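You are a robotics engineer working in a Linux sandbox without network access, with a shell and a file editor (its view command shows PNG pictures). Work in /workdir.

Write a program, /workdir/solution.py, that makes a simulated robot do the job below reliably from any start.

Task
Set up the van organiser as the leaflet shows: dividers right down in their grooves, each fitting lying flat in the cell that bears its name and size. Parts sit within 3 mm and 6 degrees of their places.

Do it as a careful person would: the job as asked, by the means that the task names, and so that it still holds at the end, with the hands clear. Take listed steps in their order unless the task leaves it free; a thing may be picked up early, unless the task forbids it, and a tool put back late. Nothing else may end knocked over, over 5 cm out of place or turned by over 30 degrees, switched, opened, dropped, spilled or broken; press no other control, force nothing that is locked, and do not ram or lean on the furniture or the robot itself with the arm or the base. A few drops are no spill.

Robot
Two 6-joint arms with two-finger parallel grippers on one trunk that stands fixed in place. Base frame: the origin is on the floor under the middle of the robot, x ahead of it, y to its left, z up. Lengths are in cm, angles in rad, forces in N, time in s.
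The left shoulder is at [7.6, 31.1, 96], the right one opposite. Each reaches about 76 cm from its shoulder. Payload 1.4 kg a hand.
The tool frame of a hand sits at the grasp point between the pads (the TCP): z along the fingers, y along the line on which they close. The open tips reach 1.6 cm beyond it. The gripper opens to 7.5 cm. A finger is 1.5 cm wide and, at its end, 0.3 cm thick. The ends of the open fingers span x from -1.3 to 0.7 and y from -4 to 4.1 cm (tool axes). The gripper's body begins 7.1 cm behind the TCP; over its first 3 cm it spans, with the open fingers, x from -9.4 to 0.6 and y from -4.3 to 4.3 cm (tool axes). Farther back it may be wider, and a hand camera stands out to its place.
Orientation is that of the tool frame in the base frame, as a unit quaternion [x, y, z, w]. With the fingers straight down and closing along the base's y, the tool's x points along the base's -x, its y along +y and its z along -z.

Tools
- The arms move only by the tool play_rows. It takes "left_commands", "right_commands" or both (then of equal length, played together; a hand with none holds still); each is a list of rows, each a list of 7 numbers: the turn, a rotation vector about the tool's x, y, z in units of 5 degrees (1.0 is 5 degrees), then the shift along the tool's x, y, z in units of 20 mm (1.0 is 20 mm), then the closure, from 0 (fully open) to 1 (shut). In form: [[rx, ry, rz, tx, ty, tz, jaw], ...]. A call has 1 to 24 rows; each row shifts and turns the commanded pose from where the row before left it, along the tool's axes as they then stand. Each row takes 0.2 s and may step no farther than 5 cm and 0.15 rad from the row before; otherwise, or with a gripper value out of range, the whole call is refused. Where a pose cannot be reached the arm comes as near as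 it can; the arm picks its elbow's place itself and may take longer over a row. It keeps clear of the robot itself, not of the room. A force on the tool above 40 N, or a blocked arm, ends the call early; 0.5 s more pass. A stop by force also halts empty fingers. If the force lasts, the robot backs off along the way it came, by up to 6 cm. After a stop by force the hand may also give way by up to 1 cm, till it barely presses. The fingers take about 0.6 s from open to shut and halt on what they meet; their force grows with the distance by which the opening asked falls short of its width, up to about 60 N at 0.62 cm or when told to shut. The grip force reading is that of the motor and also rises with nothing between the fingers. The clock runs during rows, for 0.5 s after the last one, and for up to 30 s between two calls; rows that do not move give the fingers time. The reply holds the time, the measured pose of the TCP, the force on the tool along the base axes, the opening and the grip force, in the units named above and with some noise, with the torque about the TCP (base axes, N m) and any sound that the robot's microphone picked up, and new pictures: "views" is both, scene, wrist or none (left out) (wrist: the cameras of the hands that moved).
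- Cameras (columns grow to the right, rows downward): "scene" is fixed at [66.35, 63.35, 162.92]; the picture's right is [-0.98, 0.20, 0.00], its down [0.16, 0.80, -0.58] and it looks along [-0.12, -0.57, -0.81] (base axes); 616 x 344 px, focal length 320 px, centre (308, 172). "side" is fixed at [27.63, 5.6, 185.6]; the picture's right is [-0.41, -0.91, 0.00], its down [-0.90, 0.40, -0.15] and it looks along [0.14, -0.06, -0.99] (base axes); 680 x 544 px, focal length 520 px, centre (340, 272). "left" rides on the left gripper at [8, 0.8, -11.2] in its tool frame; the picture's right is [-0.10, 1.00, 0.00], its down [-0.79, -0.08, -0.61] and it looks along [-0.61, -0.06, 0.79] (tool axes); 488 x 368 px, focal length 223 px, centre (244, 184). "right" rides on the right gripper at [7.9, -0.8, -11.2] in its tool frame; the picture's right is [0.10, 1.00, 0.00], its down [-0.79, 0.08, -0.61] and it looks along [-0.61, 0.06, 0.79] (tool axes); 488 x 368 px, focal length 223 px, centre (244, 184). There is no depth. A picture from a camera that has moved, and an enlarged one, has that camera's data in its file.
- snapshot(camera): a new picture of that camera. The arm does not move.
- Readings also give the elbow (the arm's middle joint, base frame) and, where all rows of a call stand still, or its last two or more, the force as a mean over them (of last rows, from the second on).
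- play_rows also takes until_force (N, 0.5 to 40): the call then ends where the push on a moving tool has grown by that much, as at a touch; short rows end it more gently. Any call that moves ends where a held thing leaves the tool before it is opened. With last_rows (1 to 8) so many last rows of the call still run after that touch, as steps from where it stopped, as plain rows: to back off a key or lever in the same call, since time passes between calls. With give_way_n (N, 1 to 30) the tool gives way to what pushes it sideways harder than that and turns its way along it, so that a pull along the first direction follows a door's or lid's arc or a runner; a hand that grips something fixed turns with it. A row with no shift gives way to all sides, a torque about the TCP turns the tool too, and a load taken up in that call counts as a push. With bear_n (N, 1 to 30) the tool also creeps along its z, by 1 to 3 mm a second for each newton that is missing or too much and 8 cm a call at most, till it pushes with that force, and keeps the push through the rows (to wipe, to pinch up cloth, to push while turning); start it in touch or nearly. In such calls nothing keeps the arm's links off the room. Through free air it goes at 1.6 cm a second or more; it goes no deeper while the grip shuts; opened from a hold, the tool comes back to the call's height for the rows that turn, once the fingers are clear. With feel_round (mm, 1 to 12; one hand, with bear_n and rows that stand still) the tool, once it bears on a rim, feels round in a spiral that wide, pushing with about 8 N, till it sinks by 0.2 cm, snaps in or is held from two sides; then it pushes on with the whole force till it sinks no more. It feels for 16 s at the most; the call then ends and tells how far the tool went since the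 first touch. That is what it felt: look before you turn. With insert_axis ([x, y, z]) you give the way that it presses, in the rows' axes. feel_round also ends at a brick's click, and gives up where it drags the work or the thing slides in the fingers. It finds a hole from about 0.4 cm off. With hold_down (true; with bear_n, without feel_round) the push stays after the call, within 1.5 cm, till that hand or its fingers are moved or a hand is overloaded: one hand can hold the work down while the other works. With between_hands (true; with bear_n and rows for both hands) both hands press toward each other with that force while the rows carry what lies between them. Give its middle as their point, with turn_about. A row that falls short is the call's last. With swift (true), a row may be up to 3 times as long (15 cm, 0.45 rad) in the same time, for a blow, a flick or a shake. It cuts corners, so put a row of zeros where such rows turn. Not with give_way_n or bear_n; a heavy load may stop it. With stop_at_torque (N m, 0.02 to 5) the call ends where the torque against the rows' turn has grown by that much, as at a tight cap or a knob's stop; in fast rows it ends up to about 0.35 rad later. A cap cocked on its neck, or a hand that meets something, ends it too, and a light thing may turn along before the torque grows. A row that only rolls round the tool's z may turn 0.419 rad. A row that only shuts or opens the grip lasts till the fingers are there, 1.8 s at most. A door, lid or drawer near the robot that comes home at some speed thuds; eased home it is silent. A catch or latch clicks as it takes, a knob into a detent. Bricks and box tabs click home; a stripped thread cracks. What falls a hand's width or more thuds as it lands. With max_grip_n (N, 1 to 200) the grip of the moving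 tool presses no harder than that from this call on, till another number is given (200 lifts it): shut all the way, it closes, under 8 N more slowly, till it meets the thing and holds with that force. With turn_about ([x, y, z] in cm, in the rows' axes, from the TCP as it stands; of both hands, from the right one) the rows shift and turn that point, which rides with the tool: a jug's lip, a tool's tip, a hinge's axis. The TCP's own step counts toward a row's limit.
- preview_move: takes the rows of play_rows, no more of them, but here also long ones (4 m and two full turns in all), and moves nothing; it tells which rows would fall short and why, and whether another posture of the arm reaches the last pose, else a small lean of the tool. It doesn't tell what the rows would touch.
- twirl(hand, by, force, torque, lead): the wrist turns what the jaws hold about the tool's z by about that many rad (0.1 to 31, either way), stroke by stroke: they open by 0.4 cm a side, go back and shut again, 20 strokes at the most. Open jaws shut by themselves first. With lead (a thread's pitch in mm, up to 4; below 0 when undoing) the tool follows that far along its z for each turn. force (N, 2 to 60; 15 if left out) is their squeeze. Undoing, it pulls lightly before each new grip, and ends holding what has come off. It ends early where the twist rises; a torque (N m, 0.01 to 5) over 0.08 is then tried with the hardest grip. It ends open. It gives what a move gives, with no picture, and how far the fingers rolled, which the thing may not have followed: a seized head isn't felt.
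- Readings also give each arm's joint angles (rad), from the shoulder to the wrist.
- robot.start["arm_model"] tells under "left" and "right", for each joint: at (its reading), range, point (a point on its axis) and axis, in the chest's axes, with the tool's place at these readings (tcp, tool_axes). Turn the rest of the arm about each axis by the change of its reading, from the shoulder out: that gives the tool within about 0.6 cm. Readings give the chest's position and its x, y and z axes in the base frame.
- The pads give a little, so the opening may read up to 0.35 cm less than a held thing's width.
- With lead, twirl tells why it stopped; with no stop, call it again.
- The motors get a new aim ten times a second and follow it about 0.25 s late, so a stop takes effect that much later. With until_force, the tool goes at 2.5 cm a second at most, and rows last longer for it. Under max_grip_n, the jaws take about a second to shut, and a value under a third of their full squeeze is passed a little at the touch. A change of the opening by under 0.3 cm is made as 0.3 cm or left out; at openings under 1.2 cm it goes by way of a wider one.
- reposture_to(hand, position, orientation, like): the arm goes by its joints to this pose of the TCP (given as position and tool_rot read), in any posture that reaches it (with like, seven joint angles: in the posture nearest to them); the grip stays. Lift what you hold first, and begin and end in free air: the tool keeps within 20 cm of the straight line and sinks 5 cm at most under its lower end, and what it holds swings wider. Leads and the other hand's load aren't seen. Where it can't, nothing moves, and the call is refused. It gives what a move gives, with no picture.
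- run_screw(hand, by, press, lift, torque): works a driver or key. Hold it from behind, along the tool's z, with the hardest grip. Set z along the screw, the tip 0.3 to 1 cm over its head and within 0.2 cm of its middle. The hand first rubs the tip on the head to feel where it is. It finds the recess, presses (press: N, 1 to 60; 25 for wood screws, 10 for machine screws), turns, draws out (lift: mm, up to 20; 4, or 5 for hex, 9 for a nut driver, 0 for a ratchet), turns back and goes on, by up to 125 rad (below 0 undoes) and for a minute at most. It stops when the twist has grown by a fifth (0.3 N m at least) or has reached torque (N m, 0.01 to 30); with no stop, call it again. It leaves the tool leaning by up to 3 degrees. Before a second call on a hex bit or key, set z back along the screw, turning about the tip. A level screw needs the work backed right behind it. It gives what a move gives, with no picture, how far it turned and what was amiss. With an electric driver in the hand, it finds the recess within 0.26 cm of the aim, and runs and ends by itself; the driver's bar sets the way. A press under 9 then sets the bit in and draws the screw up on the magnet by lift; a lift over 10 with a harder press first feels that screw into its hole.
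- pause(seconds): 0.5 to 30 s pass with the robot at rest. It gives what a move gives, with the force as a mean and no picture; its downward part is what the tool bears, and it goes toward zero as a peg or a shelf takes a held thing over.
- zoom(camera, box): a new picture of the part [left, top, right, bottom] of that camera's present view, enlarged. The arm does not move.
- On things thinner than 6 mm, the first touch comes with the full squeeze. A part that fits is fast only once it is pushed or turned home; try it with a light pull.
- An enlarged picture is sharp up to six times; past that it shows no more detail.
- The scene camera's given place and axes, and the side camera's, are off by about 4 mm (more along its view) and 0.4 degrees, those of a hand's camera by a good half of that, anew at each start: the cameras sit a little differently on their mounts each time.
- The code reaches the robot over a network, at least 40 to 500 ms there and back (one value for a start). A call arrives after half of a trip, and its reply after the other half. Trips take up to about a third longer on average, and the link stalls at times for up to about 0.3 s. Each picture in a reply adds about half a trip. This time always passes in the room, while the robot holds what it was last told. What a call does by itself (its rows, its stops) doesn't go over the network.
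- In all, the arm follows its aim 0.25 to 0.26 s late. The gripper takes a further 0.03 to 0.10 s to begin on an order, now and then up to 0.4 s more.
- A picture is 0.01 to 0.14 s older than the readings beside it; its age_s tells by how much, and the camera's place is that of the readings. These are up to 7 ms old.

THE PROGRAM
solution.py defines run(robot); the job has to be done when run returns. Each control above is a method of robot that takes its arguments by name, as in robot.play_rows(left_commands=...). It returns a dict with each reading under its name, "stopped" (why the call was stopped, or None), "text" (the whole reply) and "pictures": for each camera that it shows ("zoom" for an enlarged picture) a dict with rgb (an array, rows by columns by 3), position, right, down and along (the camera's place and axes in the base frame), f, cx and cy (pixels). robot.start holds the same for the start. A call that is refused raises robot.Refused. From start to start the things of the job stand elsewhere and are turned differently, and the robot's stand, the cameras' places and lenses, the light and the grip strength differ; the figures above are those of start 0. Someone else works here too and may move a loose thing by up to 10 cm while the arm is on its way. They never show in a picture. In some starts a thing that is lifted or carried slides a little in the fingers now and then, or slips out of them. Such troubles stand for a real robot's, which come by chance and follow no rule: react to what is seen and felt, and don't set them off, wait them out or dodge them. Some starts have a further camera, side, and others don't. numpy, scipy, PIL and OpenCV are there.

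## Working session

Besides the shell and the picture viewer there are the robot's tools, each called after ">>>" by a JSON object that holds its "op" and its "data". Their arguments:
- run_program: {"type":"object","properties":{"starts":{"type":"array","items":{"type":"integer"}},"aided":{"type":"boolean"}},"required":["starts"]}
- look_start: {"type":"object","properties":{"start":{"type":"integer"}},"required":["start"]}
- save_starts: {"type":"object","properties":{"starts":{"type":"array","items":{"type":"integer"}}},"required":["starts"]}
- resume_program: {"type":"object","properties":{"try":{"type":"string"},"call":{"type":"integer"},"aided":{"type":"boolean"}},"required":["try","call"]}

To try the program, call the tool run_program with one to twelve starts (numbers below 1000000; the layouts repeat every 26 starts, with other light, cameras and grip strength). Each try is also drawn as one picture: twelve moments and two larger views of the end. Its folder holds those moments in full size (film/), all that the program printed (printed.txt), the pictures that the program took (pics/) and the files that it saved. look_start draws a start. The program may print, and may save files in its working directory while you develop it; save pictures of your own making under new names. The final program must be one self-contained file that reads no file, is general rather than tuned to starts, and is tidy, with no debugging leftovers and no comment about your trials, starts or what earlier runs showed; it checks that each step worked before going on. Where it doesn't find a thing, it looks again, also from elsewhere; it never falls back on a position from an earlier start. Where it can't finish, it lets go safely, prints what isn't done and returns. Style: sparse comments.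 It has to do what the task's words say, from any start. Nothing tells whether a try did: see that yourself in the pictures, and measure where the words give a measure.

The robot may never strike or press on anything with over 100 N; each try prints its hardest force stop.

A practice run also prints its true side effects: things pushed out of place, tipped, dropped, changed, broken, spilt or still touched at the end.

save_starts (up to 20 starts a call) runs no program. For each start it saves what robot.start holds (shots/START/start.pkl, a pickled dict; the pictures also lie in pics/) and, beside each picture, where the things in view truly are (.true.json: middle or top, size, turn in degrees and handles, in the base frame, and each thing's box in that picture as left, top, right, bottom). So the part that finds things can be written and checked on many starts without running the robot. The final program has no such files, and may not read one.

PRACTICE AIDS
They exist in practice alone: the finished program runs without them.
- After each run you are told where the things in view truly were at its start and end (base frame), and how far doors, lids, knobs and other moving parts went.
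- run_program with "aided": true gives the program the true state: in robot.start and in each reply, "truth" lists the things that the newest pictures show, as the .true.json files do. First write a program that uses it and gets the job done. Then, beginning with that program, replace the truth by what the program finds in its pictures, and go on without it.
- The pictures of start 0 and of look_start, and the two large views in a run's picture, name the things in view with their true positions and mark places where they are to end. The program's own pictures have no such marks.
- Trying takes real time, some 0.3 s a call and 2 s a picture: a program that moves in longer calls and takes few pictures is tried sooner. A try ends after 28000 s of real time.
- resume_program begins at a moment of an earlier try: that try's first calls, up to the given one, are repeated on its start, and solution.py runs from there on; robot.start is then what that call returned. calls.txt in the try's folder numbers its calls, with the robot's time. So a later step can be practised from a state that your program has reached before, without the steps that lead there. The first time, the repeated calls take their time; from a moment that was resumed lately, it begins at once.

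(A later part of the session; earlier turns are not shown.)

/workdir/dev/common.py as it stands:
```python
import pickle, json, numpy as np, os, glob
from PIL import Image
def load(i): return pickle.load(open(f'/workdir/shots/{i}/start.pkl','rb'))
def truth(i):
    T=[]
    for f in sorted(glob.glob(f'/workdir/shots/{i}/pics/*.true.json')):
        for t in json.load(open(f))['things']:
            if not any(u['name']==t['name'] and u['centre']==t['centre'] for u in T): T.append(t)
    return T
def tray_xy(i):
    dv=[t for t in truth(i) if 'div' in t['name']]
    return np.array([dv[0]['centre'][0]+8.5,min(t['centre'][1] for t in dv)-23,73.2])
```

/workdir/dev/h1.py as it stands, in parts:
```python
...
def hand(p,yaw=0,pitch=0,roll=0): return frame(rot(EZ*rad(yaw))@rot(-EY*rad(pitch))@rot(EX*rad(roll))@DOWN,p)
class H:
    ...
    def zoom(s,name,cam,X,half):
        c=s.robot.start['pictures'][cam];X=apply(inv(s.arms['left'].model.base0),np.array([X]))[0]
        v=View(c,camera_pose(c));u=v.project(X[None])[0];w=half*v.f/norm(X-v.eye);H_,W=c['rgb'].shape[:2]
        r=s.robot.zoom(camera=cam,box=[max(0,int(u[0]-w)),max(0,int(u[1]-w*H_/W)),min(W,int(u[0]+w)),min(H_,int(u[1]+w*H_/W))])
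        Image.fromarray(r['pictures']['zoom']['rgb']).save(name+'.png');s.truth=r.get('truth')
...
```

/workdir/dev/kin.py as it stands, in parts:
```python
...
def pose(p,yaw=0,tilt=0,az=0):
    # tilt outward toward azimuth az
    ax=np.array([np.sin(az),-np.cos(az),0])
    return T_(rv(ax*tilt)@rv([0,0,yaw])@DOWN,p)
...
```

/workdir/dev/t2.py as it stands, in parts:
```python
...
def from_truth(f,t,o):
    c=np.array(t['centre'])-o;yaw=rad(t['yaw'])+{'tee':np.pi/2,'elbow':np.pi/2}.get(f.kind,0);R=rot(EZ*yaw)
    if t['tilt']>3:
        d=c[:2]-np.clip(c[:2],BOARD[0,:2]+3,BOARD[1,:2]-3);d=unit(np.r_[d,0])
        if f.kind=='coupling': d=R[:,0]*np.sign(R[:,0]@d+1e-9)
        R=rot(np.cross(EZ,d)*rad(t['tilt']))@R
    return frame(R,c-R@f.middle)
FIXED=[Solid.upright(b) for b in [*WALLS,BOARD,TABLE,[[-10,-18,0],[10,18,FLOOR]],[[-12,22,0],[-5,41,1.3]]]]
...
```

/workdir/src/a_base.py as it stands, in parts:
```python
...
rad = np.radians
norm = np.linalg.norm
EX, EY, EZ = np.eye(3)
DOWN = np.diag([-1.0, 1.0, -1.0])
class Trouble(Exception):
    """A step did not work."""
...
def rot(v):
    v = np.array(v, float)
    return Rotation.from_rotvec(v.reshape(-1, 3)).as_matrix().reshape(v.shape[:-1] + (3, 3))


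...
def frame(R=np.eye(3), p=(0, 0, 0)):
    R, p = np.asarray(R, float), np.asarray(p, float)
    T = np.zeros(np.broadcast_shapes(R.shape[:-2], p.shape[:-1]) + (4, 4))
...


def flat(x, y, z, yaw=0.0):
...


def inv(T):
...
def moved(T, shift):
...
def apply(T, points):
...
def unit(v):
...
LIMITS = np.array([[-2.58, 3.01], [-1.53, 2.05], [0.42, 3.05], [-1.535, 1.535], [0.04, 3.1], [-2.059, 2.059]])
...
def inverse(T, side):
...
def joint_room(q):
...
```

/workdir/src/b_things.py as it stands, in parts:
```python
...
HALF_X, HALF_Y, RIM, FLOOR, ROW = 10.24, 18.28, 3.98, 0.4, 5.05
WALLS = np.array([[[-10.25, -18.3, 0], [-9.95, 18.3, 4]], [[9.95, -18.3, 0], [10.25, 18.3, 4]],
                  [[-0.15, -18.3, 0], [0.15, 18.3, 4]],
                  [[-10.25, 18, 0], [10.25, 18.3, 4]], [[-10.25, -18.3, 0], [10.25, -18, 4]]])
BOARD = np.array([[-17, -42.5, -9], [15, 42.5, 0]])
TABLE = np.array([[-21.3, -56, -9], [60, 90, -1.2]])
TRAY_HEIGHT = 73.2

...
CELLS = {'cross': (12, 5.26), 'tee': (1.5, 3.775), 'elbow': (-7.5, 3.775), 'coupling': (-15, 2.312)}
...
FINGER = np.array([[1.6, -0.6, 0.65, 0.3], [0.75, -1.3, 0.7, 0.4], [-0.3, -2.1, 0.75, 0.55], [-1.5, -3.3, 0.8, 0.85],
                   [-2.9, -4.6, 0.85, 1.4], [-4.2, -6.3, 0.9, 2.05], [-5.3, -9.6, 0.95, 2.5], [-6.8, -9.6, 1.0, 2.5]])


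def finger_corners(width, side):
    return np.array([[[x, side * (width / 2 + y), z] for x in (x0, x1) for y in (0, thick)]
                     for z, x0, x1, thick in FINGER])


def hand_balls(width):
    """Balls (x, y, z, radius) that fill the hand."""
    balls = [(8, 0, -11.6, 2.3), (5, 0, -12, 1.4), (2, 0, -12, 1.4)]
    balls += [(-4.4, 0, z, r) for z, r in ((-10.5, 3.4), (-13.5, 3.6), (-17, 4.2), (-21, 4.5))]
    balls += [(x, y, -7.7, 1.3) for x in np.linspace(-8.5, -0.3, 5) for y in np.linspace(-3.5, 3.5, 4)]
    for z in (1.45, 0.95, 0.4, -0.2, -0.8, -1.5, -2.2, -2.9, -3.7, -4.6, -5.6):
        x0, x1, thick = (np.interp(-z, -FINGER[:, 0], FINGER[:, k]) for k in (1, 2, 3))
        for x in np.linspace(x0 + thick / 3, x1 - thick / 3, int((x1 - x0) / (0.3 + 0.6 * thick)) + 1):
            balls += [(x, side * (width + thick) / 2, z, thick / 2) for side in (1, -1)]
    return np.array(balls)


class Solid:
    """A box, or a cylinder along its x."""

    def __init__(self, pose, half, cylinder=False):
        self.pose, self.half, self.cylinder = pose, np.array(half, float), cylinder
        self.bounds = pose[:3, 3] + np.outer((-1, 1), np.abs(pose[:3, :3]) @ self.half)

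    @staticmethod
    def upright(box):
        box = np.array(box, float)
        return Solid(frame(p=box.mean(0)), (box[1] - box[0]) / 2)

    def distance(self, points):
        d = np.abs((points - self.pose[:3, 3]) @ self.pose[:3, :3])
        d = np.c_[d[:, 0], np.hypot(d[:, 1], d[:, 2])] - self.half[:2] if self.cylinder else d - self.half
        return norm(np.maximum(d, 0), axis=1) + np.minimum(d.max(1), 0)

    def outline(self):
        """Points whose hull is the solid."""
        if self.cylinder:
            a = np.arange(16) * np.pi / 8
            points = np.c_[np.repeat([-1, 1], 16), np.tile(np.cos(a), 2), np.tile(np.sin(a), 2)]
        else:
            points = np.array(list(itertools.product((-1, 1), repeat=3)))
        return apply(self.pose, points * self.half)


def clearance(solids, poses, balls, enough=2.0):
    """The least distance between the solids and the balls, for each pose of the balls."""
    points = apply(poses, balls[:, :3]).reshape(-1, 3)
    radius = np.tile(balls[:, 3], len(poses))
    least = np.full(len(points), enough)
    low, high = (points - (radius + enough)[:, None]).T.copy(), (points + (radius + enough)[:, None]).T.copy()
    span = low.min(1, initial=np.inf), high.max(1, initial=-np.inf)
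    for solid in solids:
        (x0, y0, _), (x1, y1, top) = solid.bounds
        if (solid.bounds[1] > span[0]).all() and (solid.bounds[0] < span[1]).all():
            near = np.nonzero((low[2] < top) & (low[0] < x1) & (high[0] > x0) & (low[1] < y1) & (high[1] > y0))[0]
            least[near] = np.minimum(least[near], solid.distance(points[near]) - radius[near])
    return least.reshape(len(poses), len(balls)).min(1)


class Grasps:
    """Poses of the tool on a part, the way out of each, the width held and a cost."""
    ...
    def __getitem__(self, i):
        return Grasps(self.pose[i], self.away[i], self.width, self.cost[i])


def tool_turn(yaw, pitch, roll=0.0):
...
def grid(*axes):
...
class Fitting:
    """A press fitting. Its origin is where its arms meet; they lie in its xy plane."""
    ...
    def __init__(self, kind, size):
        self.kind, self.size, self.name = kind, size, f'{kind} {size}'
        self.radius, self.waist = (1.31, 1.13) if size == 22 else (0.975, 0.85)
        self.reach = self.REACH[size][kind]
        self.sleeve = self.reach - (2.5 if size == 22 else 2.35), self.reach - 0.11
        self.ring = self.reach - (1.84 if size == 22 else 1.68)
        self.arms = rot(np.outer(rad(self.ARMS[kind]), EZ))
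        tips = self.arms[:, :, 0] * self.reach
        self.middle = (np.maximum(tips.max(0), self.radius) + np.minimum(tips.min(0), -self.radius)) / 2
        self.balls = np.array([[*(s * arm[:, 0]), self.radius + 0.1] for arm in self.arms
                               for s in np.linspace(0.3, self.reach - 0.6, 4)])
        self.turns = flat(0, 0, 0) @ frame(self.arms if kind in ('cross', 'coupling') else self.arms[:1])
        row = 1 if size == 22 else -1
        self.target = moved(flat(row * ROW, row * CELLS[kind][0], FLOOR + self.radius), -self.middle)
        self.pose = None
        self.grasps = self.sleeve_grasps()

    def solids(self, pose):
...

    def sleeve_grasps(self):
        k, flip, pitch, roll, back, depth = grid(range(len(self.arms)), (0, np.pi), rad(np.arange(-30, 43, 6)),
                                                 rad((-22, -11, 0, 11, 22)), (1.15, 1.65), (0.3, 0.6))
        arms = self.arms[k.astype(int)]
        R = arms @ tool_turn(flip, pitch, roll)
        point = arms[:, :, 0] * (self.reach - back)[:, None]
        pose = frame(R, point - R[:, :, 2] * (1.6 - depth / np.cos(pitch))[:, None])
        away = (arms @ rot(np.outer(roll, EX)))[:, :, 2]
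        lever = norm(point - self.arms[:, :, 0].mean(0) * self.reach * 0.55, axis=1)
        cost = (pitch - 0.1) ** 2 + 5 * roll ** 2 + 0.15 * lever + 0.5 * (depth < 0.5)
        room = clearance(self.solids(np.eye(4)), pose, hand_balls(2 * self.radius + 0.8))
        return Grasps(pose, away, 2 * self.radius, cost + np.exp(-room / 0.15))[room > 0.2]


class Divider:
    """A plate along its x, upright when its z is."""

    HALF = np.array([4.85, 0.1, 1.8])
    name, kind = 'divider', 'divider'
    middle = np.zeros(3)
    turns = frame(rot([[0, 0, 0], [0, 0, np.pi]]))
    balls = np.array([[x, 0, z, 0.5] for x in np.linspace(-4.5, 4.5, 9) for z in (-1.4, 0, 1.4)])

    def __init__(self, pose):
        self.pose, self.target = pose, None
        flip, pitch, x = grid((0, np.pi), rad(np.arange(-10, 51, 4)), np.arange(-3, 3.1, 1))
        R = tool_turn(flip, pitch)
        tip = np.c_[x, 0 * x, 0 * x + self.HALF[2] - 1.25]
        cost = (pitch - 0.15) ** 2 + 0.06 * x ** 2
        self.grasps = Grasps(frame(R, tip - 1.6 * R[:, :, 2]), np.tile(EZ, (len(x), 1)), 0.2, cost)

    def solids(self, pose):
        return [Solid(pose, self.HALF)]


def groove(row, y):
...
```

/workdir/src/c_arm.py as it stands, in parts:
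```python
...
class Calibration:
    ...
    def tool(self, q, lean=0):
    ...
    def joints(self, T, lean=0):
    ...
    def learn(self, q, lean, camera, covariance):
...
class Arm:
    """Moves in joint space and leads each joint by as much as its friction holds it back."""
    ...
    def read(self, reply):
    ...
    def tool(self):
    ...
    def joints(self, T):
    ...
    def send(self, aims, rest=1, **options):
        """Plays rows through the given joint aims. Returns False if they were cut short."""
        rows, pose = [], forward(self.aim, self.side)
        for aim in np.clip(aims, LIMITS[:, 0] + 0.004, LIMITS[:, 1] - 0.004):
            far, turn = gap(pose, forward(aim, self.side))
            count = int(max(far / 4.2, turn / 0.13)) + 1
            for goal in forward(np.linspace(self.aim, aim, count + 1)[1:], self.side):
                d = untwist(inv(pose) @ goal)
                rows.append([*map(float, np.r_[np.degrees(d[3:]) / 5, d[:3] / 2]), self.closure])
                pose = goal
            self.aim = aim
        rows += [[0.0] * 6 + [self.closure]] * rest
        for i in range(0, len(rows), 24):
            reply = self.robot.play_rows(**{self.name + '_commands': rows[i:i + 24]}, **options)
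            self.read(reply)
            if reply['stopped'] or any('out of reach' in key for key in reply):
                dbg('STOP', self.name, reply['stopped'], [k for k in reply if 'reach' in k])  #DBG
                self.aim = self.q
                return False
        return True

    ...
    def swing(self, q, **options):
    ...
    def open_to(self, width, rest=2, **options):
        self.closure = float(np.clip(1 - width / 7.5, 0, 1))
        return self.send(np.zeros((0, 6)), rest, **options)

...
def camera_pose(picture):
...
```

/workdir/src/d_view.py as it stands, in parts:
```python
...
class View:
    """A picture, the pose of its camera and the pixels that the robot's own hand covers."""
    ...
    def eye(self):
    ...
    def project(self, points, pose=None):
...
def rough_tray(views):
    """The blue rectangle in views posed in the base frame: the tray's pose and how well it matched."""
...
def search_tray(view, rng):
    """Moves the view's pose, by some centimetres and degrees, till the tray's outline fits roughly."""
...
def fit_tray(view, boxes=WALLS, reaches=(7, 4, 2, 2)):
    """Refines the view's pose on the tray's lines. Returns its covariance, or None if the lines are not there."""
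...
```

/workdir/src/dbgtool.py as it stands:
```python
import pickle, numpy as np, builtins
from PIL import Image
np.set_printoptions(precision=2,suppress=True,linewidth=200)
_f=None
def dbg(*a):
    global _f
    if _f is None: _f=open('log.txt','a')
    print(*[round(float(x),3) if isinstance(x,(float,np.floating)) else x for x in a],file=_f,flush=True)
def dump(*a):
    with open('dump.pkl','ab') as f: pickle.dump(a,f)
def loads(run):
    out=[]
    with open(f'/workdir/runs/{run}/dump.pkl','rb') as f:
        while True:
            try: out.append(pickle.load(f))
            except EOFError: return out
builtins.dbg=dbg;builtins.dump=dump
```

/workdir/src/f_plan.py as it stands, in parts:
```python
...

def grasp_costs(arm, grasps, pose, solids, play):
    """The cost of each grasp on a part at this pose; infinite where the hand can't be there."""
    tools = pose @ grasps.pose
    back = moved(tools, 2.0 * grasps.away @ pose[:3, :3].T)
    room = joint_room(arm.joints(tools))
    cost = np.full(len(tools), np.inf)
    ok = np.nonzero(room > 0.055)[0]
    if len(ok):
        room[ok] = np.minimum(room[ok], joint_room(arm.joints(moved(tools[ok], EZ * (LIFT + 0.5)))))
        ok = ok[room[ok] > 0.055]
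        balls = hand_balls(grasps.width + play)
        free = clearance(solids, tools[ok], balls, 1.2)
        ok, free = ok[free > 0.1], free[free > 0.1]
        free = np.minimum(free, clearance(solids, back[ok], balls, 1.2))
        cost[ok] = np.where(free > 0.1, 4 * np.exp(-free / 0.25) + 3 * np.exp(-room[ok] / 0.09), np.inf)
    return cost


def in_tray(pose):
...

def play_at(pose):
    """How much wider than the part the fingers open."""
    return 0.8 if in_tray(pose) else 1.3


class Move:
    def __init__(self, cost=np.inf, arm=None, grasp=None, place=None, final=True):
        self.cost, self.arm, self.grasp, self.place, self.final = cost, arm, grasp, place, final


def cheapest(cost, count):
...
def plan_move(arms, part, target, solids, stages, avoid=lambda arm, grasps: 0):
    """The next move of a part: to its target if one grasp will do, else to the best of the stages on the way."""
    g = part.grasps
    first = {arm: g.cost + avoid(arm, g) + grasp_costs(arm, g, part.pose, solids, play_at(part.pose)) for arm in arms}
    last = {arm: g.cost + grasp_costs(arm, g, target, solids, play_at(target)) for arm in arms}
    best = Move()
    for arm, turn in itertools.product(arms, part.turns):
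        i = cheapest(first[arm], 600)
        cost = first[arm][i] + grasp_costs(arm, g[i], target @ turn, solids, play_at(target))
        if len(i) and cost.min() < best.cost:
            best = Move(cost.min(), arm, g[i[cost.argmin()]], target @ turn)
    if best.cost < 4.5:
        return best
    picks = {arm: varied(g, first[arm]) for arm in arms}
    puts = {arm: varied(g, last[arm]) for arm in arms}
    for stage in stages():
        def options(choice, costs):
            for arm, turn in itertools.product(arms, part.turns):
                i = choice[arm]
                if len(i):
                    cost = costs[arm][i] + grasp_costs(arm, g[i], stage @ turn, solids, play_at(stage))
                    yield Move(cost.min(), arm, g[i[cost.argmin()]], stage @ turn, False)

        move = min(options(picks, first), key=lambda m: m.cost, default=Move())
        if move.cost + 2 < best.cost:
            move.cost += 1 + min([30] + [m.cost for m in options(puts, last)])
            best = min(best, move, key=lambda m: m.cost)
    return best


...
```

```bash
cd /workdir; cat > dev/t3.py <<'EOF'
from t2 import *
class R: pass
F={(k,s):Fitting(k,s) for s in(22,15) for k in CELLS}
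for st,key in[(0,('coupling',15)),(1,('elbow',22)),(2,('elbow',15)),(3,('tee',15)),(6,('coupling',15)),(8,('elbow',15)),(12,('coupling',15)),(22,('tee',22)),(25,('coupling',22)),(0,('elbow',22)),(1,('tee',22)),(25,('cross',22))]:
    r=R();r.start=load(st);o=tray_xy(st);arms=[Arm(r,h,inv(flat(*o))) for h in('left','right')]
    f=F[key];t=[t for t in truth(st) if t['name']==('large ' if key[1]==22 else 'small ')+key[0]][0];P=from_truth(f,t,o)
    sol=FIXED+[s for row,ys in((1,FAR_GROOVES),(-1,NEAR_GROOVES)) for y in ys for s in Divider.solids(Divider,groove(row,y))]
    w=''
    for pose in(P,f.target):
      for a in arms:
        T=pose@f.grasps.pose;room=joint_room(a.joints(T));r2=joint_room(a.joints(moved(T,EZ*5.5)));ok=(room>.055)&(r2>.055)
        c=clearance(sol,T,hand_balls(f.grasps.width+play_at(pose)));w+=' | %d %d room %.2f free %.2f'%((room>.055).sum(),ok.sum(),room.max(),c[ok].max() if ok.any() else -9)
    print(st,key,(np.array(t['centre'])-o).round(1),t['yaw'],t['tilt'],w)
EOF
cd dev; python3 t3.py
```

```text
0 ('coupling', 15) [15.3 32.1  0.7] 28.0 24  | 0 0 room -0.18 free -9.00 | 0 0 room -0.18 free -9.00 | 335 328 room 1.27 free 0.67 | 3 3 room 0.19 free -0.78
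1 ('elbow', 22) [16.5 30.5  0.7] -173.0 29  | 0 0 room -0.18 free -9.00 | 0 0 room -0.18 free -9.00 | 1 0 room 0.09 free -9.00 | 86 83 room 0.82 free 0.39
2 ('elbow', 15) [ 16.2 -32.8   0.4] 172.0 27  | 0 0 room -0.18 free -9.00 | 0 0 room -0.18 free -9.00 | 173 167 room 1.23 free 0.61 | 91 82 room 1.10 free 0.43
3 ('tee', 15) [ 14.5 -37.7   1. ] 140.0 19  | 0 0 room -0.18 free -9.00 | 16 14 room 0.52 free 0.58 | 323 310 room 1.23 free 0.67 | 293 274 room 1.21 free 0.67
6 ('coupling', 15) [18.2 26.5 -0.2] -82.0 0  | 192 191 room 0.64 free 0.03 | 0 0 room -0.18 free -9.00 | 480 449 room 1.14 free 0.67 | 58 58 room 0.80 free -0.43
8 ('elbow', 15) [ 18.3 -31.9  -0.2] 1.0 0  | 0 0 room -0.18 free -9.00 | 16 10 room 0.19 free -0.31 | 148 136 room 1.23 free 0.49 | 309 290 room 1.27 free 0.67
12 ('coupling', 15) [18.7 33.7 -0.2] 94.0 158  | 0 0 room -0.61 free -9.00 | 0 0 room -0.18 free -9.00 | 295 289 room 1.28 free 0.67 | 254 243 room 1.26 free 0.61
22 ('tee', 22) [ 15.3 -44.8   0.1] -170.0 0  | 0 0 room -0.18 free -9.00 | 23 23 room 0.77 free -0.17 | 148 136 room 0.85 free 0.70 | 12 11 room 0.53 free -0.60
25 ('coupling', 22) [-14.2 -47.9   0.1] 173.0 172  | 0 0 room -0.19 free -9.00 | 0 0 room -0.55 free -9.00 | 0 0 room -0.18 free -9.00 | 192 176 room 1.21 free 0.37
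0 ('elbow', 22) [ 5.4 33.9  1.3] 61.0 2  | 60 52 room 1.19 free 0.81 | 0 0 room -0.18 free -9.00 | 21 19 room 0.76 free -0.31 | 48 44 room 0.81 free -0.23
1 ('tee', 22) [ -4.1 -44.8   0.6] -141.0 18  | 0 0 room -0.18 free -9.00 | 247 236 room 1.10 free 1.24 | 66 60 room 0.80 free -0.34 | 89 80 room 0.87 free -0.20
25 ('cross', 22) [-14.3 -32.    1.3] -99.0 0  | 0 0 room -0.18 free -9.00 | 678 647 room 1.19 free 0.99 | 119 108 room 1.10 free 0.36 | 52 48 room 0.88 free 0.09
```

```bash
cd /workdir; python3 - <<'EOF'
p='/workdir/src/b_things.py';s=open(p).read()
a=s.index("def hand_balls");b=s.index("class Solid")
s=s[:a]+'''def shut_hand():
    """Balls that fill the hand, as x, y, z, radius and the side of the finger that they belong to."""
    balls = [(8, 0, -11.6, 1.7, 0), (5, 0, -12, 1.2, 0), (2, 0, -12, 1.4, 0)]
    balls += [(-4.4, 0, z, r, 0) for z, r in ((-10.5, 3.4), (-13.5, 3.6), (-17, 4.2), (-21, 4.5))]
    balls += [(x, y, -7.7, 1.3, 0) for x in np.linspace(-8.5, -0.3, 5) for y in np.linspace(-3.5, 3.5, 4)]
    for z in (1.45, 0.95, 0.4, -0.2, -0.8, -1.5, -2.2, -2.9, -3.7, -4.6, -5.6):
        x0, x1, thick = (np.interp(-z, -FINGER[:, 0], FINGER[:, k]) for k in (1, 2, 3))
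        for x in np.linspace(x0 + thick / 2, x1 - thick / 2, int((x1 - x0) / (0.3 + 0.6 * thick)) + 1):
            balls += [(x, side * thick / 2, z, thick / 2, side) for side in (1, -1)]
    return np.array(balls)


SHUT_HAND = shut_hand()


def hand_balls(width, side=0):
    balls = SHUT_HAND[:, :4] + np.multiply.outer(np.minimum(width, 7.5) / 2, np.outer(SHUT_HAND[:, 4], (0, 1, 0, 0)))
    balls[..., 0, 1] = 0.8 * side
    return balls


'''+s[b:]
s=s.replace("""    points = apply(poses, balls[:, :3]).reshape(-1, 3)
    radius = np.tile(balls[:, 3], len(poses))
""","""    points = apply(poses, balls[..., :3])
    shape = points.shape[:2]
    points, radius = points.reshape(-1, 3), np.broadcast_to(balls[..., 3], shape).ravel()
""").replace("least.reshape(len(poses), len(balls)).min(1)","least.reshape(shape).min(1)")
s=s.replace("self.away[i], self.width, self.cost[i])","self.away[i], self.width[i], self.cost[i])")
a=s.index("    def sleeve_grasps");b=s.index("class Divider")
s=s[:a]+'''    def sample_grasps(self, count=7000):
        """Across a sleeve or, for a few, along an arm from its end to the end or the back opposite."""
        rng = np.random.default_rng(0)
        pitch, roll = rad(rng.uniform(-35, 75, count)), rad(rng.normal(0, 14, count)).clip(-0.62, 0.62)
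        back, depth = rng.uniform(0.55, 1.7, count), rng.uniform(0.05, 0.75, count)
        arms = self.arms[rng.integers(len(self.arms), size=count)]
        point = arms[:, :, 0] * (self.reach - back)[:, None]
        width = np.full(count, 2 * self.radius)
        cost = 5 * roll ** 2 + 3 * (back - 1.3) ** 2
        if self.kind in ('coupling', 'tee'):
            end = rng.random(count) < 0.2
            behind = self.reach if self.kind == 'coupling' else self.waist
            arms[end], point[end], width[end] = rot(EZ * np.pi / 2), EX * (self.reach - behind) / 2, self.reach + behind
            roll[end] *= 0.15
            cost[end] = 2.5 + 50 * roll[end] ** 2
        R = arms @ tool_turn(np.pi * rng.integers(2, size=count), pitch, roll)
        pose = frame(R, point - R[:, :, 2] * (1.6 - depth / np.cos(pitch))[:, None])
        away = (arms @ rot(np.outer(roll, EX)))[:, :, 2]
        lever = norm(point - self.arms[:, :, 0].mean(0) * self.reach * 0.55, axis=1)
        room = clearance(self.solids(np.eye(4)), pose, hand_balls(width + 0.8))
        cost += (pitch - 0.1) ** 2 + 0.15 * lever + 5 * (depth - 0.6) ** 2 + 2 * np.exp(-np.maximum(room, 0) / 0.12)
        return Grasps(pose, away, width, cost)[room > 0.08]


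'''+s[b:]
s=s.replace("self.grasps = self.sleeve_grasps()","self.grasps = self.sample_grasps()")
s=s.replace("""        self.turns = flat(0, 0, 0) @ frame(self.arms if kind in ('cross', 'coupling') else self.arms[:1])
""","""        self.turns = frame(self.arms if kind == 'cross' else self.arms[:1])
        if kind == 'coupling':
            self.turns = frame(np.array([arm @ rot(EX * a) for arm in self.arms for a in rad((0, -14, 14, -28, 28))]))
""")
s=s.replace("np.tile(EZ, (len(x), 1)), 0.2, cost)","np.tile(EZ, (len(x), 1)), 0 * x + 0.2, cost)")
open(p,'w').write(s)
p='/workdir/src/f_plan.py';s=open(p).read()
s=s.replace("""        balls = hand_balls(grasps.width + play)
        free = clearance(solids, tools[ok], balls, 1.2)
        ok, free = ok[free > 0.1], free[free > 0.1]
        free = np.minimum(free, clearance(solids, back[ok], balls, 1.2))
        cost[ok] = np.where(free > 0.1, 4 * np.exp(-free / 0.25) + 3 * np.exp(-room[ok] / 0.09), np.inf)
""","""        free = clearance(solids, tools[ok], hand_balls(grasps.width[ok] + play, arm.side), 1.0)
        ok, free = ok[free > 0], free[free > 0]
        free = np.minimum(free, clearance(solids, back[ok], hand_balls(grasps.width[ok] + play, arm.side), 1.0))
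        cost[ok] = np.where(free > 0, 5 * np.exp(-np.abs(free) / 0.2) + 3 * np.exp(-room[ok] / 0.09), np.inf)
""").replace("0.055","0.05")
open(p,'w').write(s)
EOF
export OMP_NUM_THREADS=1; (python3 dev/t2.py $(seq 0 12) > /tmp/o1 & python3 dev/t2.py $(seq 13 25) > /tmp/o2; wait); cat /tmp/o1 /tmp/o2 | sed 's/die:[A-Z0-9]* //g'
```

```text
[4298, 4785, 4209, 7000, 4829, 5209, 4938, 7000] 137
0 [56.  7.] cr2:L3 te2:L4 el2:L7L4 co2:R3 cr1:R2 te1:R7R3 el1:R5L2 co1:L7L1 4
1 [56. -3.] cr2:L6 te2:R7 el2:L7R2 co2:R2 cr1:R1 te1:R3 el1:R3 co1:L2 2
2 [56. -3.] cr2:L6L2 te2:R7R5 el2:L5R3 co2:R2 cr1:R1 te1:R5R2 el1:R8L2 co1:FAIL 4
3 [51.  2.] cr2:R4L2 te2:R4L2 el2:L4R1 co2:R1 cr1:R2 te1:R6R2 el1:FAIL co1:L2 4
4 [56. -3.] cr2:R6L4 te2:R7R7R7R7 el2:L6R2 co2:R2 cr1:R2 te1:R3 el1:FAIL co1:FAIL 4
5 [56.  2.] cr2:L4 te2:L2 el2:L5R3 co2:R2 cr1:R2 te1:R5L2 el1:R8L2 co1:L5 3
6 [46.  7.] cr2:L1 te2:R3 el2:L3R1 co2:R1 cr1:R1 te1:R2 el1:R3 co1:L3 2
7 [56.  2.] cr2:L3 te2:R5L3 el2:L6R3 co2:R2 cr1:R2 te1:R4 el1:R4 co1:L10L2 3
8 [ 51. -13.] cr2:R2 te2:R1 el2:L3R1 co2:R1 cr1:R1 te1:R3 el1:R7R1 co1:FAIL 2
9 [56. -3.] cr2:L6L2 te2:R5 el2:L4R2 co2:R2 cr1:R2 te1:R8R2 el1:R5L2 co1:L3 4
10 [46. -3.] cr2:R2 te2:R1 el2:L3 co2:R1 cr1:R1 te1:R2 el1:R2 co1:L1 2
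11 [46. -3.] cr2:L2 te2:R1 el2:L3R1 co2:R2 cr1:R1 te1:R4 el1:R1 co1:L3 2
12 [ 51. -13.] cr2:R2 te2:R1 el2:L3R1 co2:R1 cr1:R1 te1:R3 el1:R2 co1:FAIL 2
[4298, 4785, 4209, 7000, 4829, 5209, 4938, 7000] 137
13 [56.  2.] cr2:L4 te2:R4L3 el2:L5R3 co2:R2 cr1:R2 te1:R3 el1:FAIL co1:L2 1
14 [51.  7.] cr2:L1 te2:R3L1 el2:L4R1 co2:R2 cr1:R1 te1:R3 el1:R6L2 co1:L4 3
15 [46.  2.] cr2:L2 te2:R3L1 el2:L5R1 co2:R1 cr1:R1 te1:R5 el1:R2 co1:L1 3
16 [ 51. -13.] cr2:R2 te2:R1 el2:L7R1 co2:R4R2 cr1:R1 te1:FAIL el1:R3 co1:FAIL 3
17 [51. -8.] cr2:R3 te2:R1 el2:L3R1 co2:R1 cr1:R1 te1:R3 el1:R6R2 co1:L2 2
18 [46. -8.] cr2:R2 te2:R2 el2:L3R1 co2:R1 cr1:R1 te1:R2 el1:R3 co1:L11R3 3
19 [51.  2.] cr2:L2 te2:R3 el2:L3R1 co2:R1 cr1:R1 te1:R2 el1:R4L2 co1:L6 3
20 [46. -8.] cr2:R1 te2:R1 el2:L3R1 co2:R1 cr1:R1 te1:R2 el1:R2 co1:L2 2
21 [56.  2.] cr2:L2 te2:R5L3 el2:L6R3 co2:R2 cr1:R2 te1:R3 el1:R14L3 co1:L2 2
22 [56.  7.] cr2:R4L2 te2:R9L2 el2:L8L4 co2:R3 cr1:R2 te1:FAIL el1:R4 co1:L3 3
23 [ 56. -13.] cr2:R4 te2:R2 el2:L6R2 co2:R2 cr1:R2 te1:R5R2 el1:R7R1 co1:L2 3
24 [56. -8.] cr2:L3 te2:R3 el2:L6R2 co2:R2 cr1:R1 te1:R5R2 el1:R6R2 co1:L7L1 4
25 [56. -8.] cr2:R7L3 te2:R5R2 el2:L6R2 co2:FAIL cr1:R1 te1:R5R2 el1:FAIL co1:L3 3
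```

```bash
cd /workdir; cat > dev/t3.py <<'EOF'
from t2 import *
class R: pass
F={(k,s):Fitting(k,s) for s in(22,15) for k in CELLS}
C=('coupling',15);E=('elbow',15);Te=('tee',15)
for st,key in[(2,C),(3,E),(4,E),(4,C),(8,C),(12,C),(13,E),(16,Te),(16,C),(22,Te),(25,('coupling',22)),(25,E),(21,E),(18,C),(7,C)]:
    r=R();r.start=load(st);o=tray_xy(st);arms=[Arm(r,h,inv(flat(*o))) for h in('left','right')]
    f=F[key];t=[t for t in truth(st) if t['name']==('large ' if key[1]==22 else 'small ')+key[0]][0];P=from_truth(f,t,o)
    a=min(arms,key=lambda a:norm(a.shoulder-P[:3,3]));d=np.array(t['centre'])-o-a.shoulder;w=''
    T=P@f.grasps.pose;room=joint_room(a.joints(T));r2=joint_room(a.joints(moved(T,EZ*5.5)));ok=(room>.05)&(r2>.05)
    c=clearance(FIXED,T,hand_balls(f.grasps.width+1.3,a.side));w+=' | %d %d room %.2f free %.2f'%((room>.05).sum(),ok.sum(),room.max(),c[ok].max() if ok.any() else -9)
    print(st,key,(np.array(t['centre'])-o).round(1),t['yaw'],t['tilt'],t['foot_top_z'],'r %.1f az %.0f'%(norm(d[:2]),np.degrees(np.arctan2(d[1],d[0]))),w)
EOF
cd dev; python3 t3.py
```

```text
2 ('coupling', 15) [17.5 38.3 -0.2] 91.0 90 [72.0, 73.9] r 68.0 az 4  | 83 83 room 0.34 free -4.65
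3 ('elbow', 15) [ 17.3 -27.1  -0.1] -32.0 20 [71.1, 75.2] r 62.8 az 4  | 55 53 room 0.79 free 0.39
4 ('elbow', 15) [ 16.3 -34.7   0.5] -6.0 21 [71.9, 75.4] r 67.0 az -7  | 0 0 room -0.18 free -9.00
4 ('coupling', 15) [ 9.6 32.9  1. ] 35.0 102 [73.0, 75.3] r 59.9 az -0  | 0 0 room -0.18 free -9.00
8 ('coupling', 15) [21.  30.5 -0.2] -127.0 68 [71.7, 74.2] r 67.5 az -11  | 0 0 room -0.18 free -9.00
12 ('coupling', 15) [18.7 33.7 -0.2] 94.0 158 [71.7, 74.2] r 64.7 az -8  | 0 0 room -0.43 free -9.00
13 ('elbow', 15) [ 18.1 -36.5  -0.2] -120.0 0 [72.0, 73.9] r 68.5 az -4  | 60 60 room 0.63 free -0.75
16 ('tee', 15) [ 19.2 -36.3  -0.2] -121.0 0 [72.0, 73.9] r 67.3 az -17  | 30 27 room 0.62 free -0.20
16 ('coupling', 15) [19.2 35.2 -0.2] -107.0 161 [71.8, 74.2] r 65.0 az -7  | 0 0 room -0.41 free -9.00
22 ('tee', 15) [ 19.3 -32.3  -0.2] -149.0 0 [72.0, 73.9] r 69.8 az 4  | 299 296 room 0.83 free -0.14
25 ('coupling', 22) [-14.2 -47.9   0.1] 173.0 172 [71.9, 74.8] r 44.4 az -36  | 0 0 room -0.50 free -9.00
25 ('elbow', 15) [ 19.5 -26.7  -0.2] -11.0 0 [72.0, 73.9] r 70.0 az -4  | 23 23 room 0.46 free -0.77
21 ('elbow', 15) [ 18.4 -30.2  -0.2] -34.0 0 [72.0, 73.9] r 68.7 az 2  | 92 92 room 0.68 free 0.06
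18 ('coupling', 15) [ 3.8 34.2  1. ] -34.0 90 [73.2, 75.1] r 44.3 az -5  | 31 12 room 0.42 free 1.72
7 ('coupling', 15) [18.5 32.4 -0.2] 157.0 0 [72.0, 73.9] r 68.9 az 4  | 494 492 room 0.78 free 0.04
```

```bash
cd /workdir; python3 - <<'EOF'
p='/workdir/src/b_things.py';s=open(p).read()
s=s.replace("""    balls = [(8, 0, -11.6, 1.7, 0), (5, 0, -12, 1.2, 0), (2, 0, -12, 1.4, 0)]
""","""    balls = [(8.1, 0, -11.5, 1.4, 0), (5.5, 0, -12, 1.0, 0), (3.7, 0, -12, 1.0, 0), (1.5, 0, -12, 1.4, 0)]
""")
a=s.index("    def sample_grasps");b=s.index("class Divider")
s=s[:a]+'''    def sample_grasps(self, count=9000):
        """Across a sleeve or, for some, along an arm from its end to the end or the back opposite."""
        rng = np.random.default_rng(0)
        pitch, roll = rad(rng.uniform(-35, 78, count)), rad(rng.normal(0, 14, count)).clip(-0.62, 0.62)
        back, depth = rng.uniform(0.55, 1.9, count), rng.uniform(0.2, 0.8, count)
        k = rng.integers(len(self.arms), size=count)
        arms = self.arms[k]
        point = arms[:, :, 0] * (self.reach - back)[:, None]
        width = np.full(count, 2 * self.radius)
        cost = 5 * roll ** 2 + 3 * (back - 1.3) ** 2
        if self.kind != 'cross':
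            end = rng.random(count) < 0.25
            along = self.arms[k * (self.kind == 'elbow')][end, :, 0]
            behind = self.reach if self.kind == 'coupling' else self.waist
            point[end], width[end] = along * (self.reach - behind) / 2, self.reach + behind
            if self.kind == 'elbow':
                point[end] += 0.5 * self.arms[1 - k[end], :, 0]
            arms[end] = self.arms[k * (self.kind == 'elbow')][end] @ rot(EZ * np.pi / 2)
            roll[end] *= 0.35
            cost[end] = 2.5 + 1.5 * (self.kind == 'elbow') + 50 * roll[end] ** 2
        R = arms @ tool_turn(np.pi * rng.integers(2, size=count), pitch, roll)
        away = (arms @ rot(np.outer(roll, EX)))[:, :, 2]
        tips = point - away * (depth - 0.5 * np.abs(np.sin(pitch)))[:, None]
        pose = frame(R, tips - 1.5 * R[:, :, 2])
        lever = norm(point - self.arms[:, :, 0].mean(0) * self.reach * 0.55, axis=1)
        room = clearance(self.solids(np.eye(4)), pose, hand_balls(width + PLAY))
        cost += (pitch - 0.1) ** 2 + 0.15 * lever + 6 * (depth - 0.65) ** 2 + 2 * np.exp(-np.maximum(room, 0) / 0.12)
        return Grasps(pose, away, width, cost)[room > 0.08]


'''+s[b:]
s=s.replace("""def finger_corners""","""def finger_corners""").replace("""[-6.8, -9.6, 1.0, 2.5]])
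""","""[-6.8, -9.6, 1.0, 2.5]])
PLAY = 0.8  # the least by which the fingers open wider than a part
""")
open(p,'w').write(s)
p='/workdir/src/f_plan.py';s=open(p).read()
a=s.index("def play_at");b=s.index("class Move")
s=s[:a]+s[b:]
import re
s=re.sub(r", play_at\([a-z.]+\)","",s).replace("solids, play):","solids):").replace("+ play,","+ PLAY,")
open(p,'w').write(s)
p='/workdir/dev/t2.py';s=open(p).read()
s=s.replace("if t['tilt']>3:","if 35>t['tilt']>3 and not (f.kind=='coupling' and (c[2]<0 or c[0]<13)) and c[2]>.2:")
open(p,'w').write(s)
EOF
export OMP_NUM_THREADS=1; (python3 dev/t2.py $(seq 0 12) > /tmp/o1 & python3 dev/t2.py $(seq 13 25) > /tmp/o2; wait); cat /tmp/o1 /tmp/o2 | sed 's/die:[A-Z0-9]* //g' | grep -E 'FAIL|[LR]([7-9]|[0-9][0-9])'
```

```text
0 [56.  7.] cr2:L2 te2:R4L2 el2:L7R6R4 co2:R2 cr1:R2 te1:R6R2 el1:R5L2 co1:L6L2 5
4 [56. -3.] cr2:L7L2 te2:R5R5R5R4 el2:L5R2 co2:R2 cr1:R2 te1:R2 el1:R10R2 co1:L2 5
13 [56.  2.] cr2:L3 te2:R4L2 el2:L5R3 co2:R2 cr1:R2 te1:R2 el1:R15L2 co1:L2 3
21 [56.  2.] cr2:L2 te2:R4L2 el2:L6R3 co2:R2 cr1:R2 te1:R2 el1:R10L2 co1:L3 3
22 [56.  7.] cr2:R4L2 te2:R6L2 el2:L7R4 co2:R2 cr1:R2 te1:R13L2 el1:R4 co1:L3 4
25 [56. -8.] cr2:R6L2 te2:R5R2 el2:L5R2 co2:R2 cr1:R2 te1:R5R2 el1:R10L2 co1:L4 5
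```

```bash
cd /workdir; python3 - <<'EOF'
p='/workdir/src/f_plan.py';s=open(p).read()
s=s.replace("""        i = cheapest(first[arm], 600)
""","""        i = cheapest(first[arm], 8000 // len(part.turns))
""")
s+='''
def viewpoint(arm, point, distance, solids, unlike=()):
    """Joints from which the camera looks down on a point, if possible from another side than the eyes in unlike."""
    slant, side, roll, ahead = grid(rad(np.arange(4, 62, 8)), rad(np.arange(0, 360, 30)), rad(np.arange(0, 360, 20)),
                                    (0.25, 0.42))
    way = np.c_[np.sin(slant) * np.cos(side), np.sin(slant) * np.sin(side), np.cos(slant)]
    R = rot(np.cross(EZ, way) * (slant / np.sin(slant))[:, None]) @ rot(np.outer(roll, EZ)) @ DOWN
    tools = frame(R @ rot(np.outer(-ahead, EX)), point + distance * way) @ inv(arm.model.mount)
    q = arm.joints(tools)
    cost = 3 * slant ** 2 + 0.1 * norm(q - arm.q, axis=1) + 0.6 * (1 + tools[:, 2, 2]) - ahead + 0.1 * q[:, 5] ** 2
    cost += sum(1.5 * np.exp(-(norm(way - unit(eye - point), axis=1) / 0.4) ** 2) for eye in unlike)
    ok = cheapest(np.where(joint_room(q) > 0.08, cost, np.inf), 900)
    ok = ok[clearance(solids, tools[ok], hand_balls(7.5, arm.side), 3.0) > 2.9] if len(ok) else ok
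    return q[ok[0]] if len(ok) else None


def route(arm, goal, solids, balls):
    """Joint poses by way of which the hand and its load get to the goal with room to spare."""
    def room(stops):
        path = np.vstack([np.linspace(a, b, 25) for a, b in zip(stops, stops[1:])])
        return clearance(solids, arm.model.tool(path), balls, 2.5)

    ends = room([arm.q, goal])
    needed = min(ends[0], ends[-1]) - 0.25
    best = ends.min(), [goal]
    tools = arm.model.tool(np.array([arm.q, goal]))
    for up, back in ((3, 0), (6, 0), (4, 6), (8, 6), (10, 0), (10, 12), (5, 14), (14, 8)):
        if best[0] > needed:
            break
        inward = unit((arm.shoulder - tools[:, :3, 3]) * [1, 1, 0])
        via = np.clip(arm.joints(moved(tools, EZ * up + back * inward)), LIMITS[:, 0] + 0.08, LIMITS[:, 1] - 0.08)
        for stops in ([via[0], goal], [via[1], goal], [*via, goal]):
            least = room([arm.q, *stops]).min()
            if least > best[0] + 0.05:
                best = least, stops
    if best[0] < min(needed, 0.2):
        raise Trouble('no free way for the hand')
    return best[1]

'''
open(p,'w').write(s)
EOF
cat > src/g_job.py <<'EOF'
from d_view import *  #DEV
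from f_plan import *  #DEV

# ---------------------------------------------------------------- the job

class Bench:
    """The two arms, what they have seen and how they get about."""

    def __init__(self, robot):
        self.robot, self.rng = robot, np.random.default_rng(0)
        pictures = robot.start['pictures']
        tray, _ = rough_tray([View(p, camera_pose(p)) for name, p in pictures.items() if name in ('scene', 'side')])
        self.arms = [Arm(robot, name, inv(tray)) for name in ('left', 'right')]
        self.fittings = [Fitting(kind, size) for size in (22, 15) for kind in CELLS]
        self.dividers = []
        self.fixed = [Solid.upright(box) for box in (*WALLS, BOARD, TABLE, RACK, [[-10, -18, 0], [10, 18, FLOOR]])]
        self.unseen = [Solid.upright([[-22, -56, 0], [24, 50, 5]])]
        self.leaflet = [Solid.upright([[18, -40, 0], [45, 40, 30]])]
        self.busy = None

    def solids(self, but=None):
        parts = [p for p in self.fittings + self.dividers if p is not but and p.pose is not None]
        return self.fixed + self.unseen + self.leaflet + [s for p in parts for s in p.solids(p.pose)]

    def park(self, arm):
        goal = inverse(frame(DOWN, (23, 48 * arm.side, 100)), arm.side)
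        if np.abs(goal - arm.q).max() > 0.1:
            self.travel(arm, goal)

    def use(self, arm):
        if self.busy is not arm:
            self.park(self.arms[arm is self.arms[0]])
            self.busy = arm

    def travel(self, arm, goal, load=None):
        balls = hand_balls(max(arm.width, 7.5 * (1 - arm.closure)), arm.side)
        if load:
            part, grip = load
            balls = np.r_[balls, np.c_[apply(grip, part.balls[:, :3]), part.balls[:, 3]]]
        for q in route(arm, goal, self.solids(load and load[0]), balls):
            if not arm.swing(q):
                raise Trouble('the arm was stopped on its way')

    def look(self, arm):
        """A picture from the hand. Where it shows the tray, that also corrects the arm's model."""
        arm.send([], 1, views='wrist')
        model = arm.model
        view = View(arm.reply['pictures'][arm.name], arm.tool @ model.mount, model.mount, arm.width)
        guess = view.pose
        boxes = np.r_[WALLS, [s.bounds for p in self.fittings + self.dividers if p.pose is not None and in_tray(p.pose)
                              for s in p.solids(p.pose)] or WALLS[:1]]
        covariance = fit_tray(view, boxes) if model.sights else None
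        for _ in range(3 * (len(model.sights) < 4)):
            if covariance is None:
                view.pose = guess
                search_tray(view, self.rng)
                covariance = fit_tray(view, boxes)
        view.on_tray = covariance is not None
        if view.on_tray:
            dbg('   look', arm.name, ((view.pose @ inv(model.mount))[:3, 3] - arm.tool[:3, 3]) * 10, view.quality)  #DBG
            model.learn(arm.q, arm.lean, view.pose, covariance)
        view.pose = arm.tool @ model.mount
        view.picture = arm.reply['pictures'][arm.name]; view.truth = arm.reply.get('truth'); view.width = arm.width  #DBG
        return view

    def enlarge(self, arm, view, point, radius):
        """A sharper picture of the surroundings of a point, from where the view was taken."""
        half = np.minimum(view.size / 2, radius * view.f / norm(point - view.eye) * view.size / view.size[1])
        middle = np.clip(view.project(point[None])[0], half, view.size - half)
        reply = self.robot.zoom(camera=arm.name, box=[int(round(v)) for v in np.r_[middle - half, middle + half]])
        close = View(reply['pictures']['zoom'], view.pose, view.mount, arm.width)
        close.picture = reply['pictures']['zoom']; close.truth = view.truth; close.width = arm.width  #DBG
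        return close

    def calibrate(self, arm):
        """Looks at the tray from several sides till the arm's model is good."""
        self.use(arm)
        eyes = []
        for x, y, distance in ((-3, 3, 33), (-4, 8, 26), (0, -2, 28), (-5, 9, 22), (2, 6, 24), (-4, 2, 22), (0, 0, 32),
                               (-5, 12, 30), (-5, -4, 30), (0, 8, 28)):
            q = viewpoint(arm, np.array([x, y * arm.side, 0.0]), distance, self.solids(), eyes)
            if q is not None and len(arm.model.sights) < 6:
                self.travel(arm, q)
                eyes.append(self.look(arm).eye)
        if len(arm.model.sights) < 4:
            raise Trouble('the tray was not found')

    def sweep(self, arm, earlier=()):
        """Pictures of this arm's half of the bench."""
        self.use(arm)
        views = []
        for x, y in ((-13, 10), (-11, 35), (12, 36), (13, 22), (-2, 46), (15, 0)):
            q = viewpoint(arm, np.array([x, y * arm.side, 0.0]), 31, self.solids(), [v.eye for v in earlier])
            if q is not None:
                self.travel(arm, q)
                views.append(self.look(arm))
        return views

EOF
python3 - <<'EOF'
p='/workdir/src/b_things.py';s=open(p).read()
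s=s.replace("TRAY_HEIGHT =","RACK = np.array([[-12, 22.2, -1], [-5, 40.8, 1.3]])\nTRAY_HEIGHT =")
open(p,'w').write(s)
p='/workdir/src/c_arm.py';s=open(p).read()
s=s.replace("np.clip(aims, LIMITS","np.clip(np.reshape(aims, (-1, 6)), LIMITS").replace("self.send(np.zeros((0, 6)), rest","self.send([], rest")
open(p,'w').write(s)
EOF
cat > solution.py <<'EOF'
import sys; sys.path[:0]=['/workdir/src','/workdir/dev']
from dbgtool import *
from g_job import *
from t2 import from_truth
def rec(tag,v,*x): dump(tag,v.picture,v.pose,v.mount,v.width,v.truth,*x)
def run(robot):
    b=Bench(robot);T={t['name']:t for t in robot.start['truth']}
    for a in b.arms:
        a.closure=1.;b.calibrate(a)
        for v in b.sweep(a): rec('survey',v);T.update({t['name']:t for t in v.truth})
    o=inv(b.arms[0].model.base0)[:3,3];o=np.array([round((o[0]-1.3)/5)*5+1.3,round((o[1]-2)/5)*5+2,73.2]);dump('origin',o,T)
    b.unseen=[Solid.upright([[-22, -56, 0], [24, 50, 2]]),Solid.upright([[-14,22,0],[-3,41,3.6]])];b.leaflet=[Solid.upright([[20, -30, 0], [45, 30, 30]])]
    for f in sorted(b.fittings,key=lambda f:T[('large ' if f.size==22 else 'small ')+f.kind]['centre'][1]):
        t=T[('large ' if f.size==22 else 'small ')+f.kind];c=np.array(t['centre'])-o
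        a=b.arms[int(c[1]<0)];b.use(a);a.closure=0.;eyes=[]
        for d in (22,19):
            q=viewpoint(a,c,d,b.solids(),eyes)
            if q is None: dbg('no view',f.name);continue
            b.travel(a,q);v=b.look(a);eyes.append(v.eye);rec('close',v,f.name)
            if d==22: rec('zoom',b.enlarge(a,v,c,6.5),f.name)
EOF
```

```text
(no output)
```

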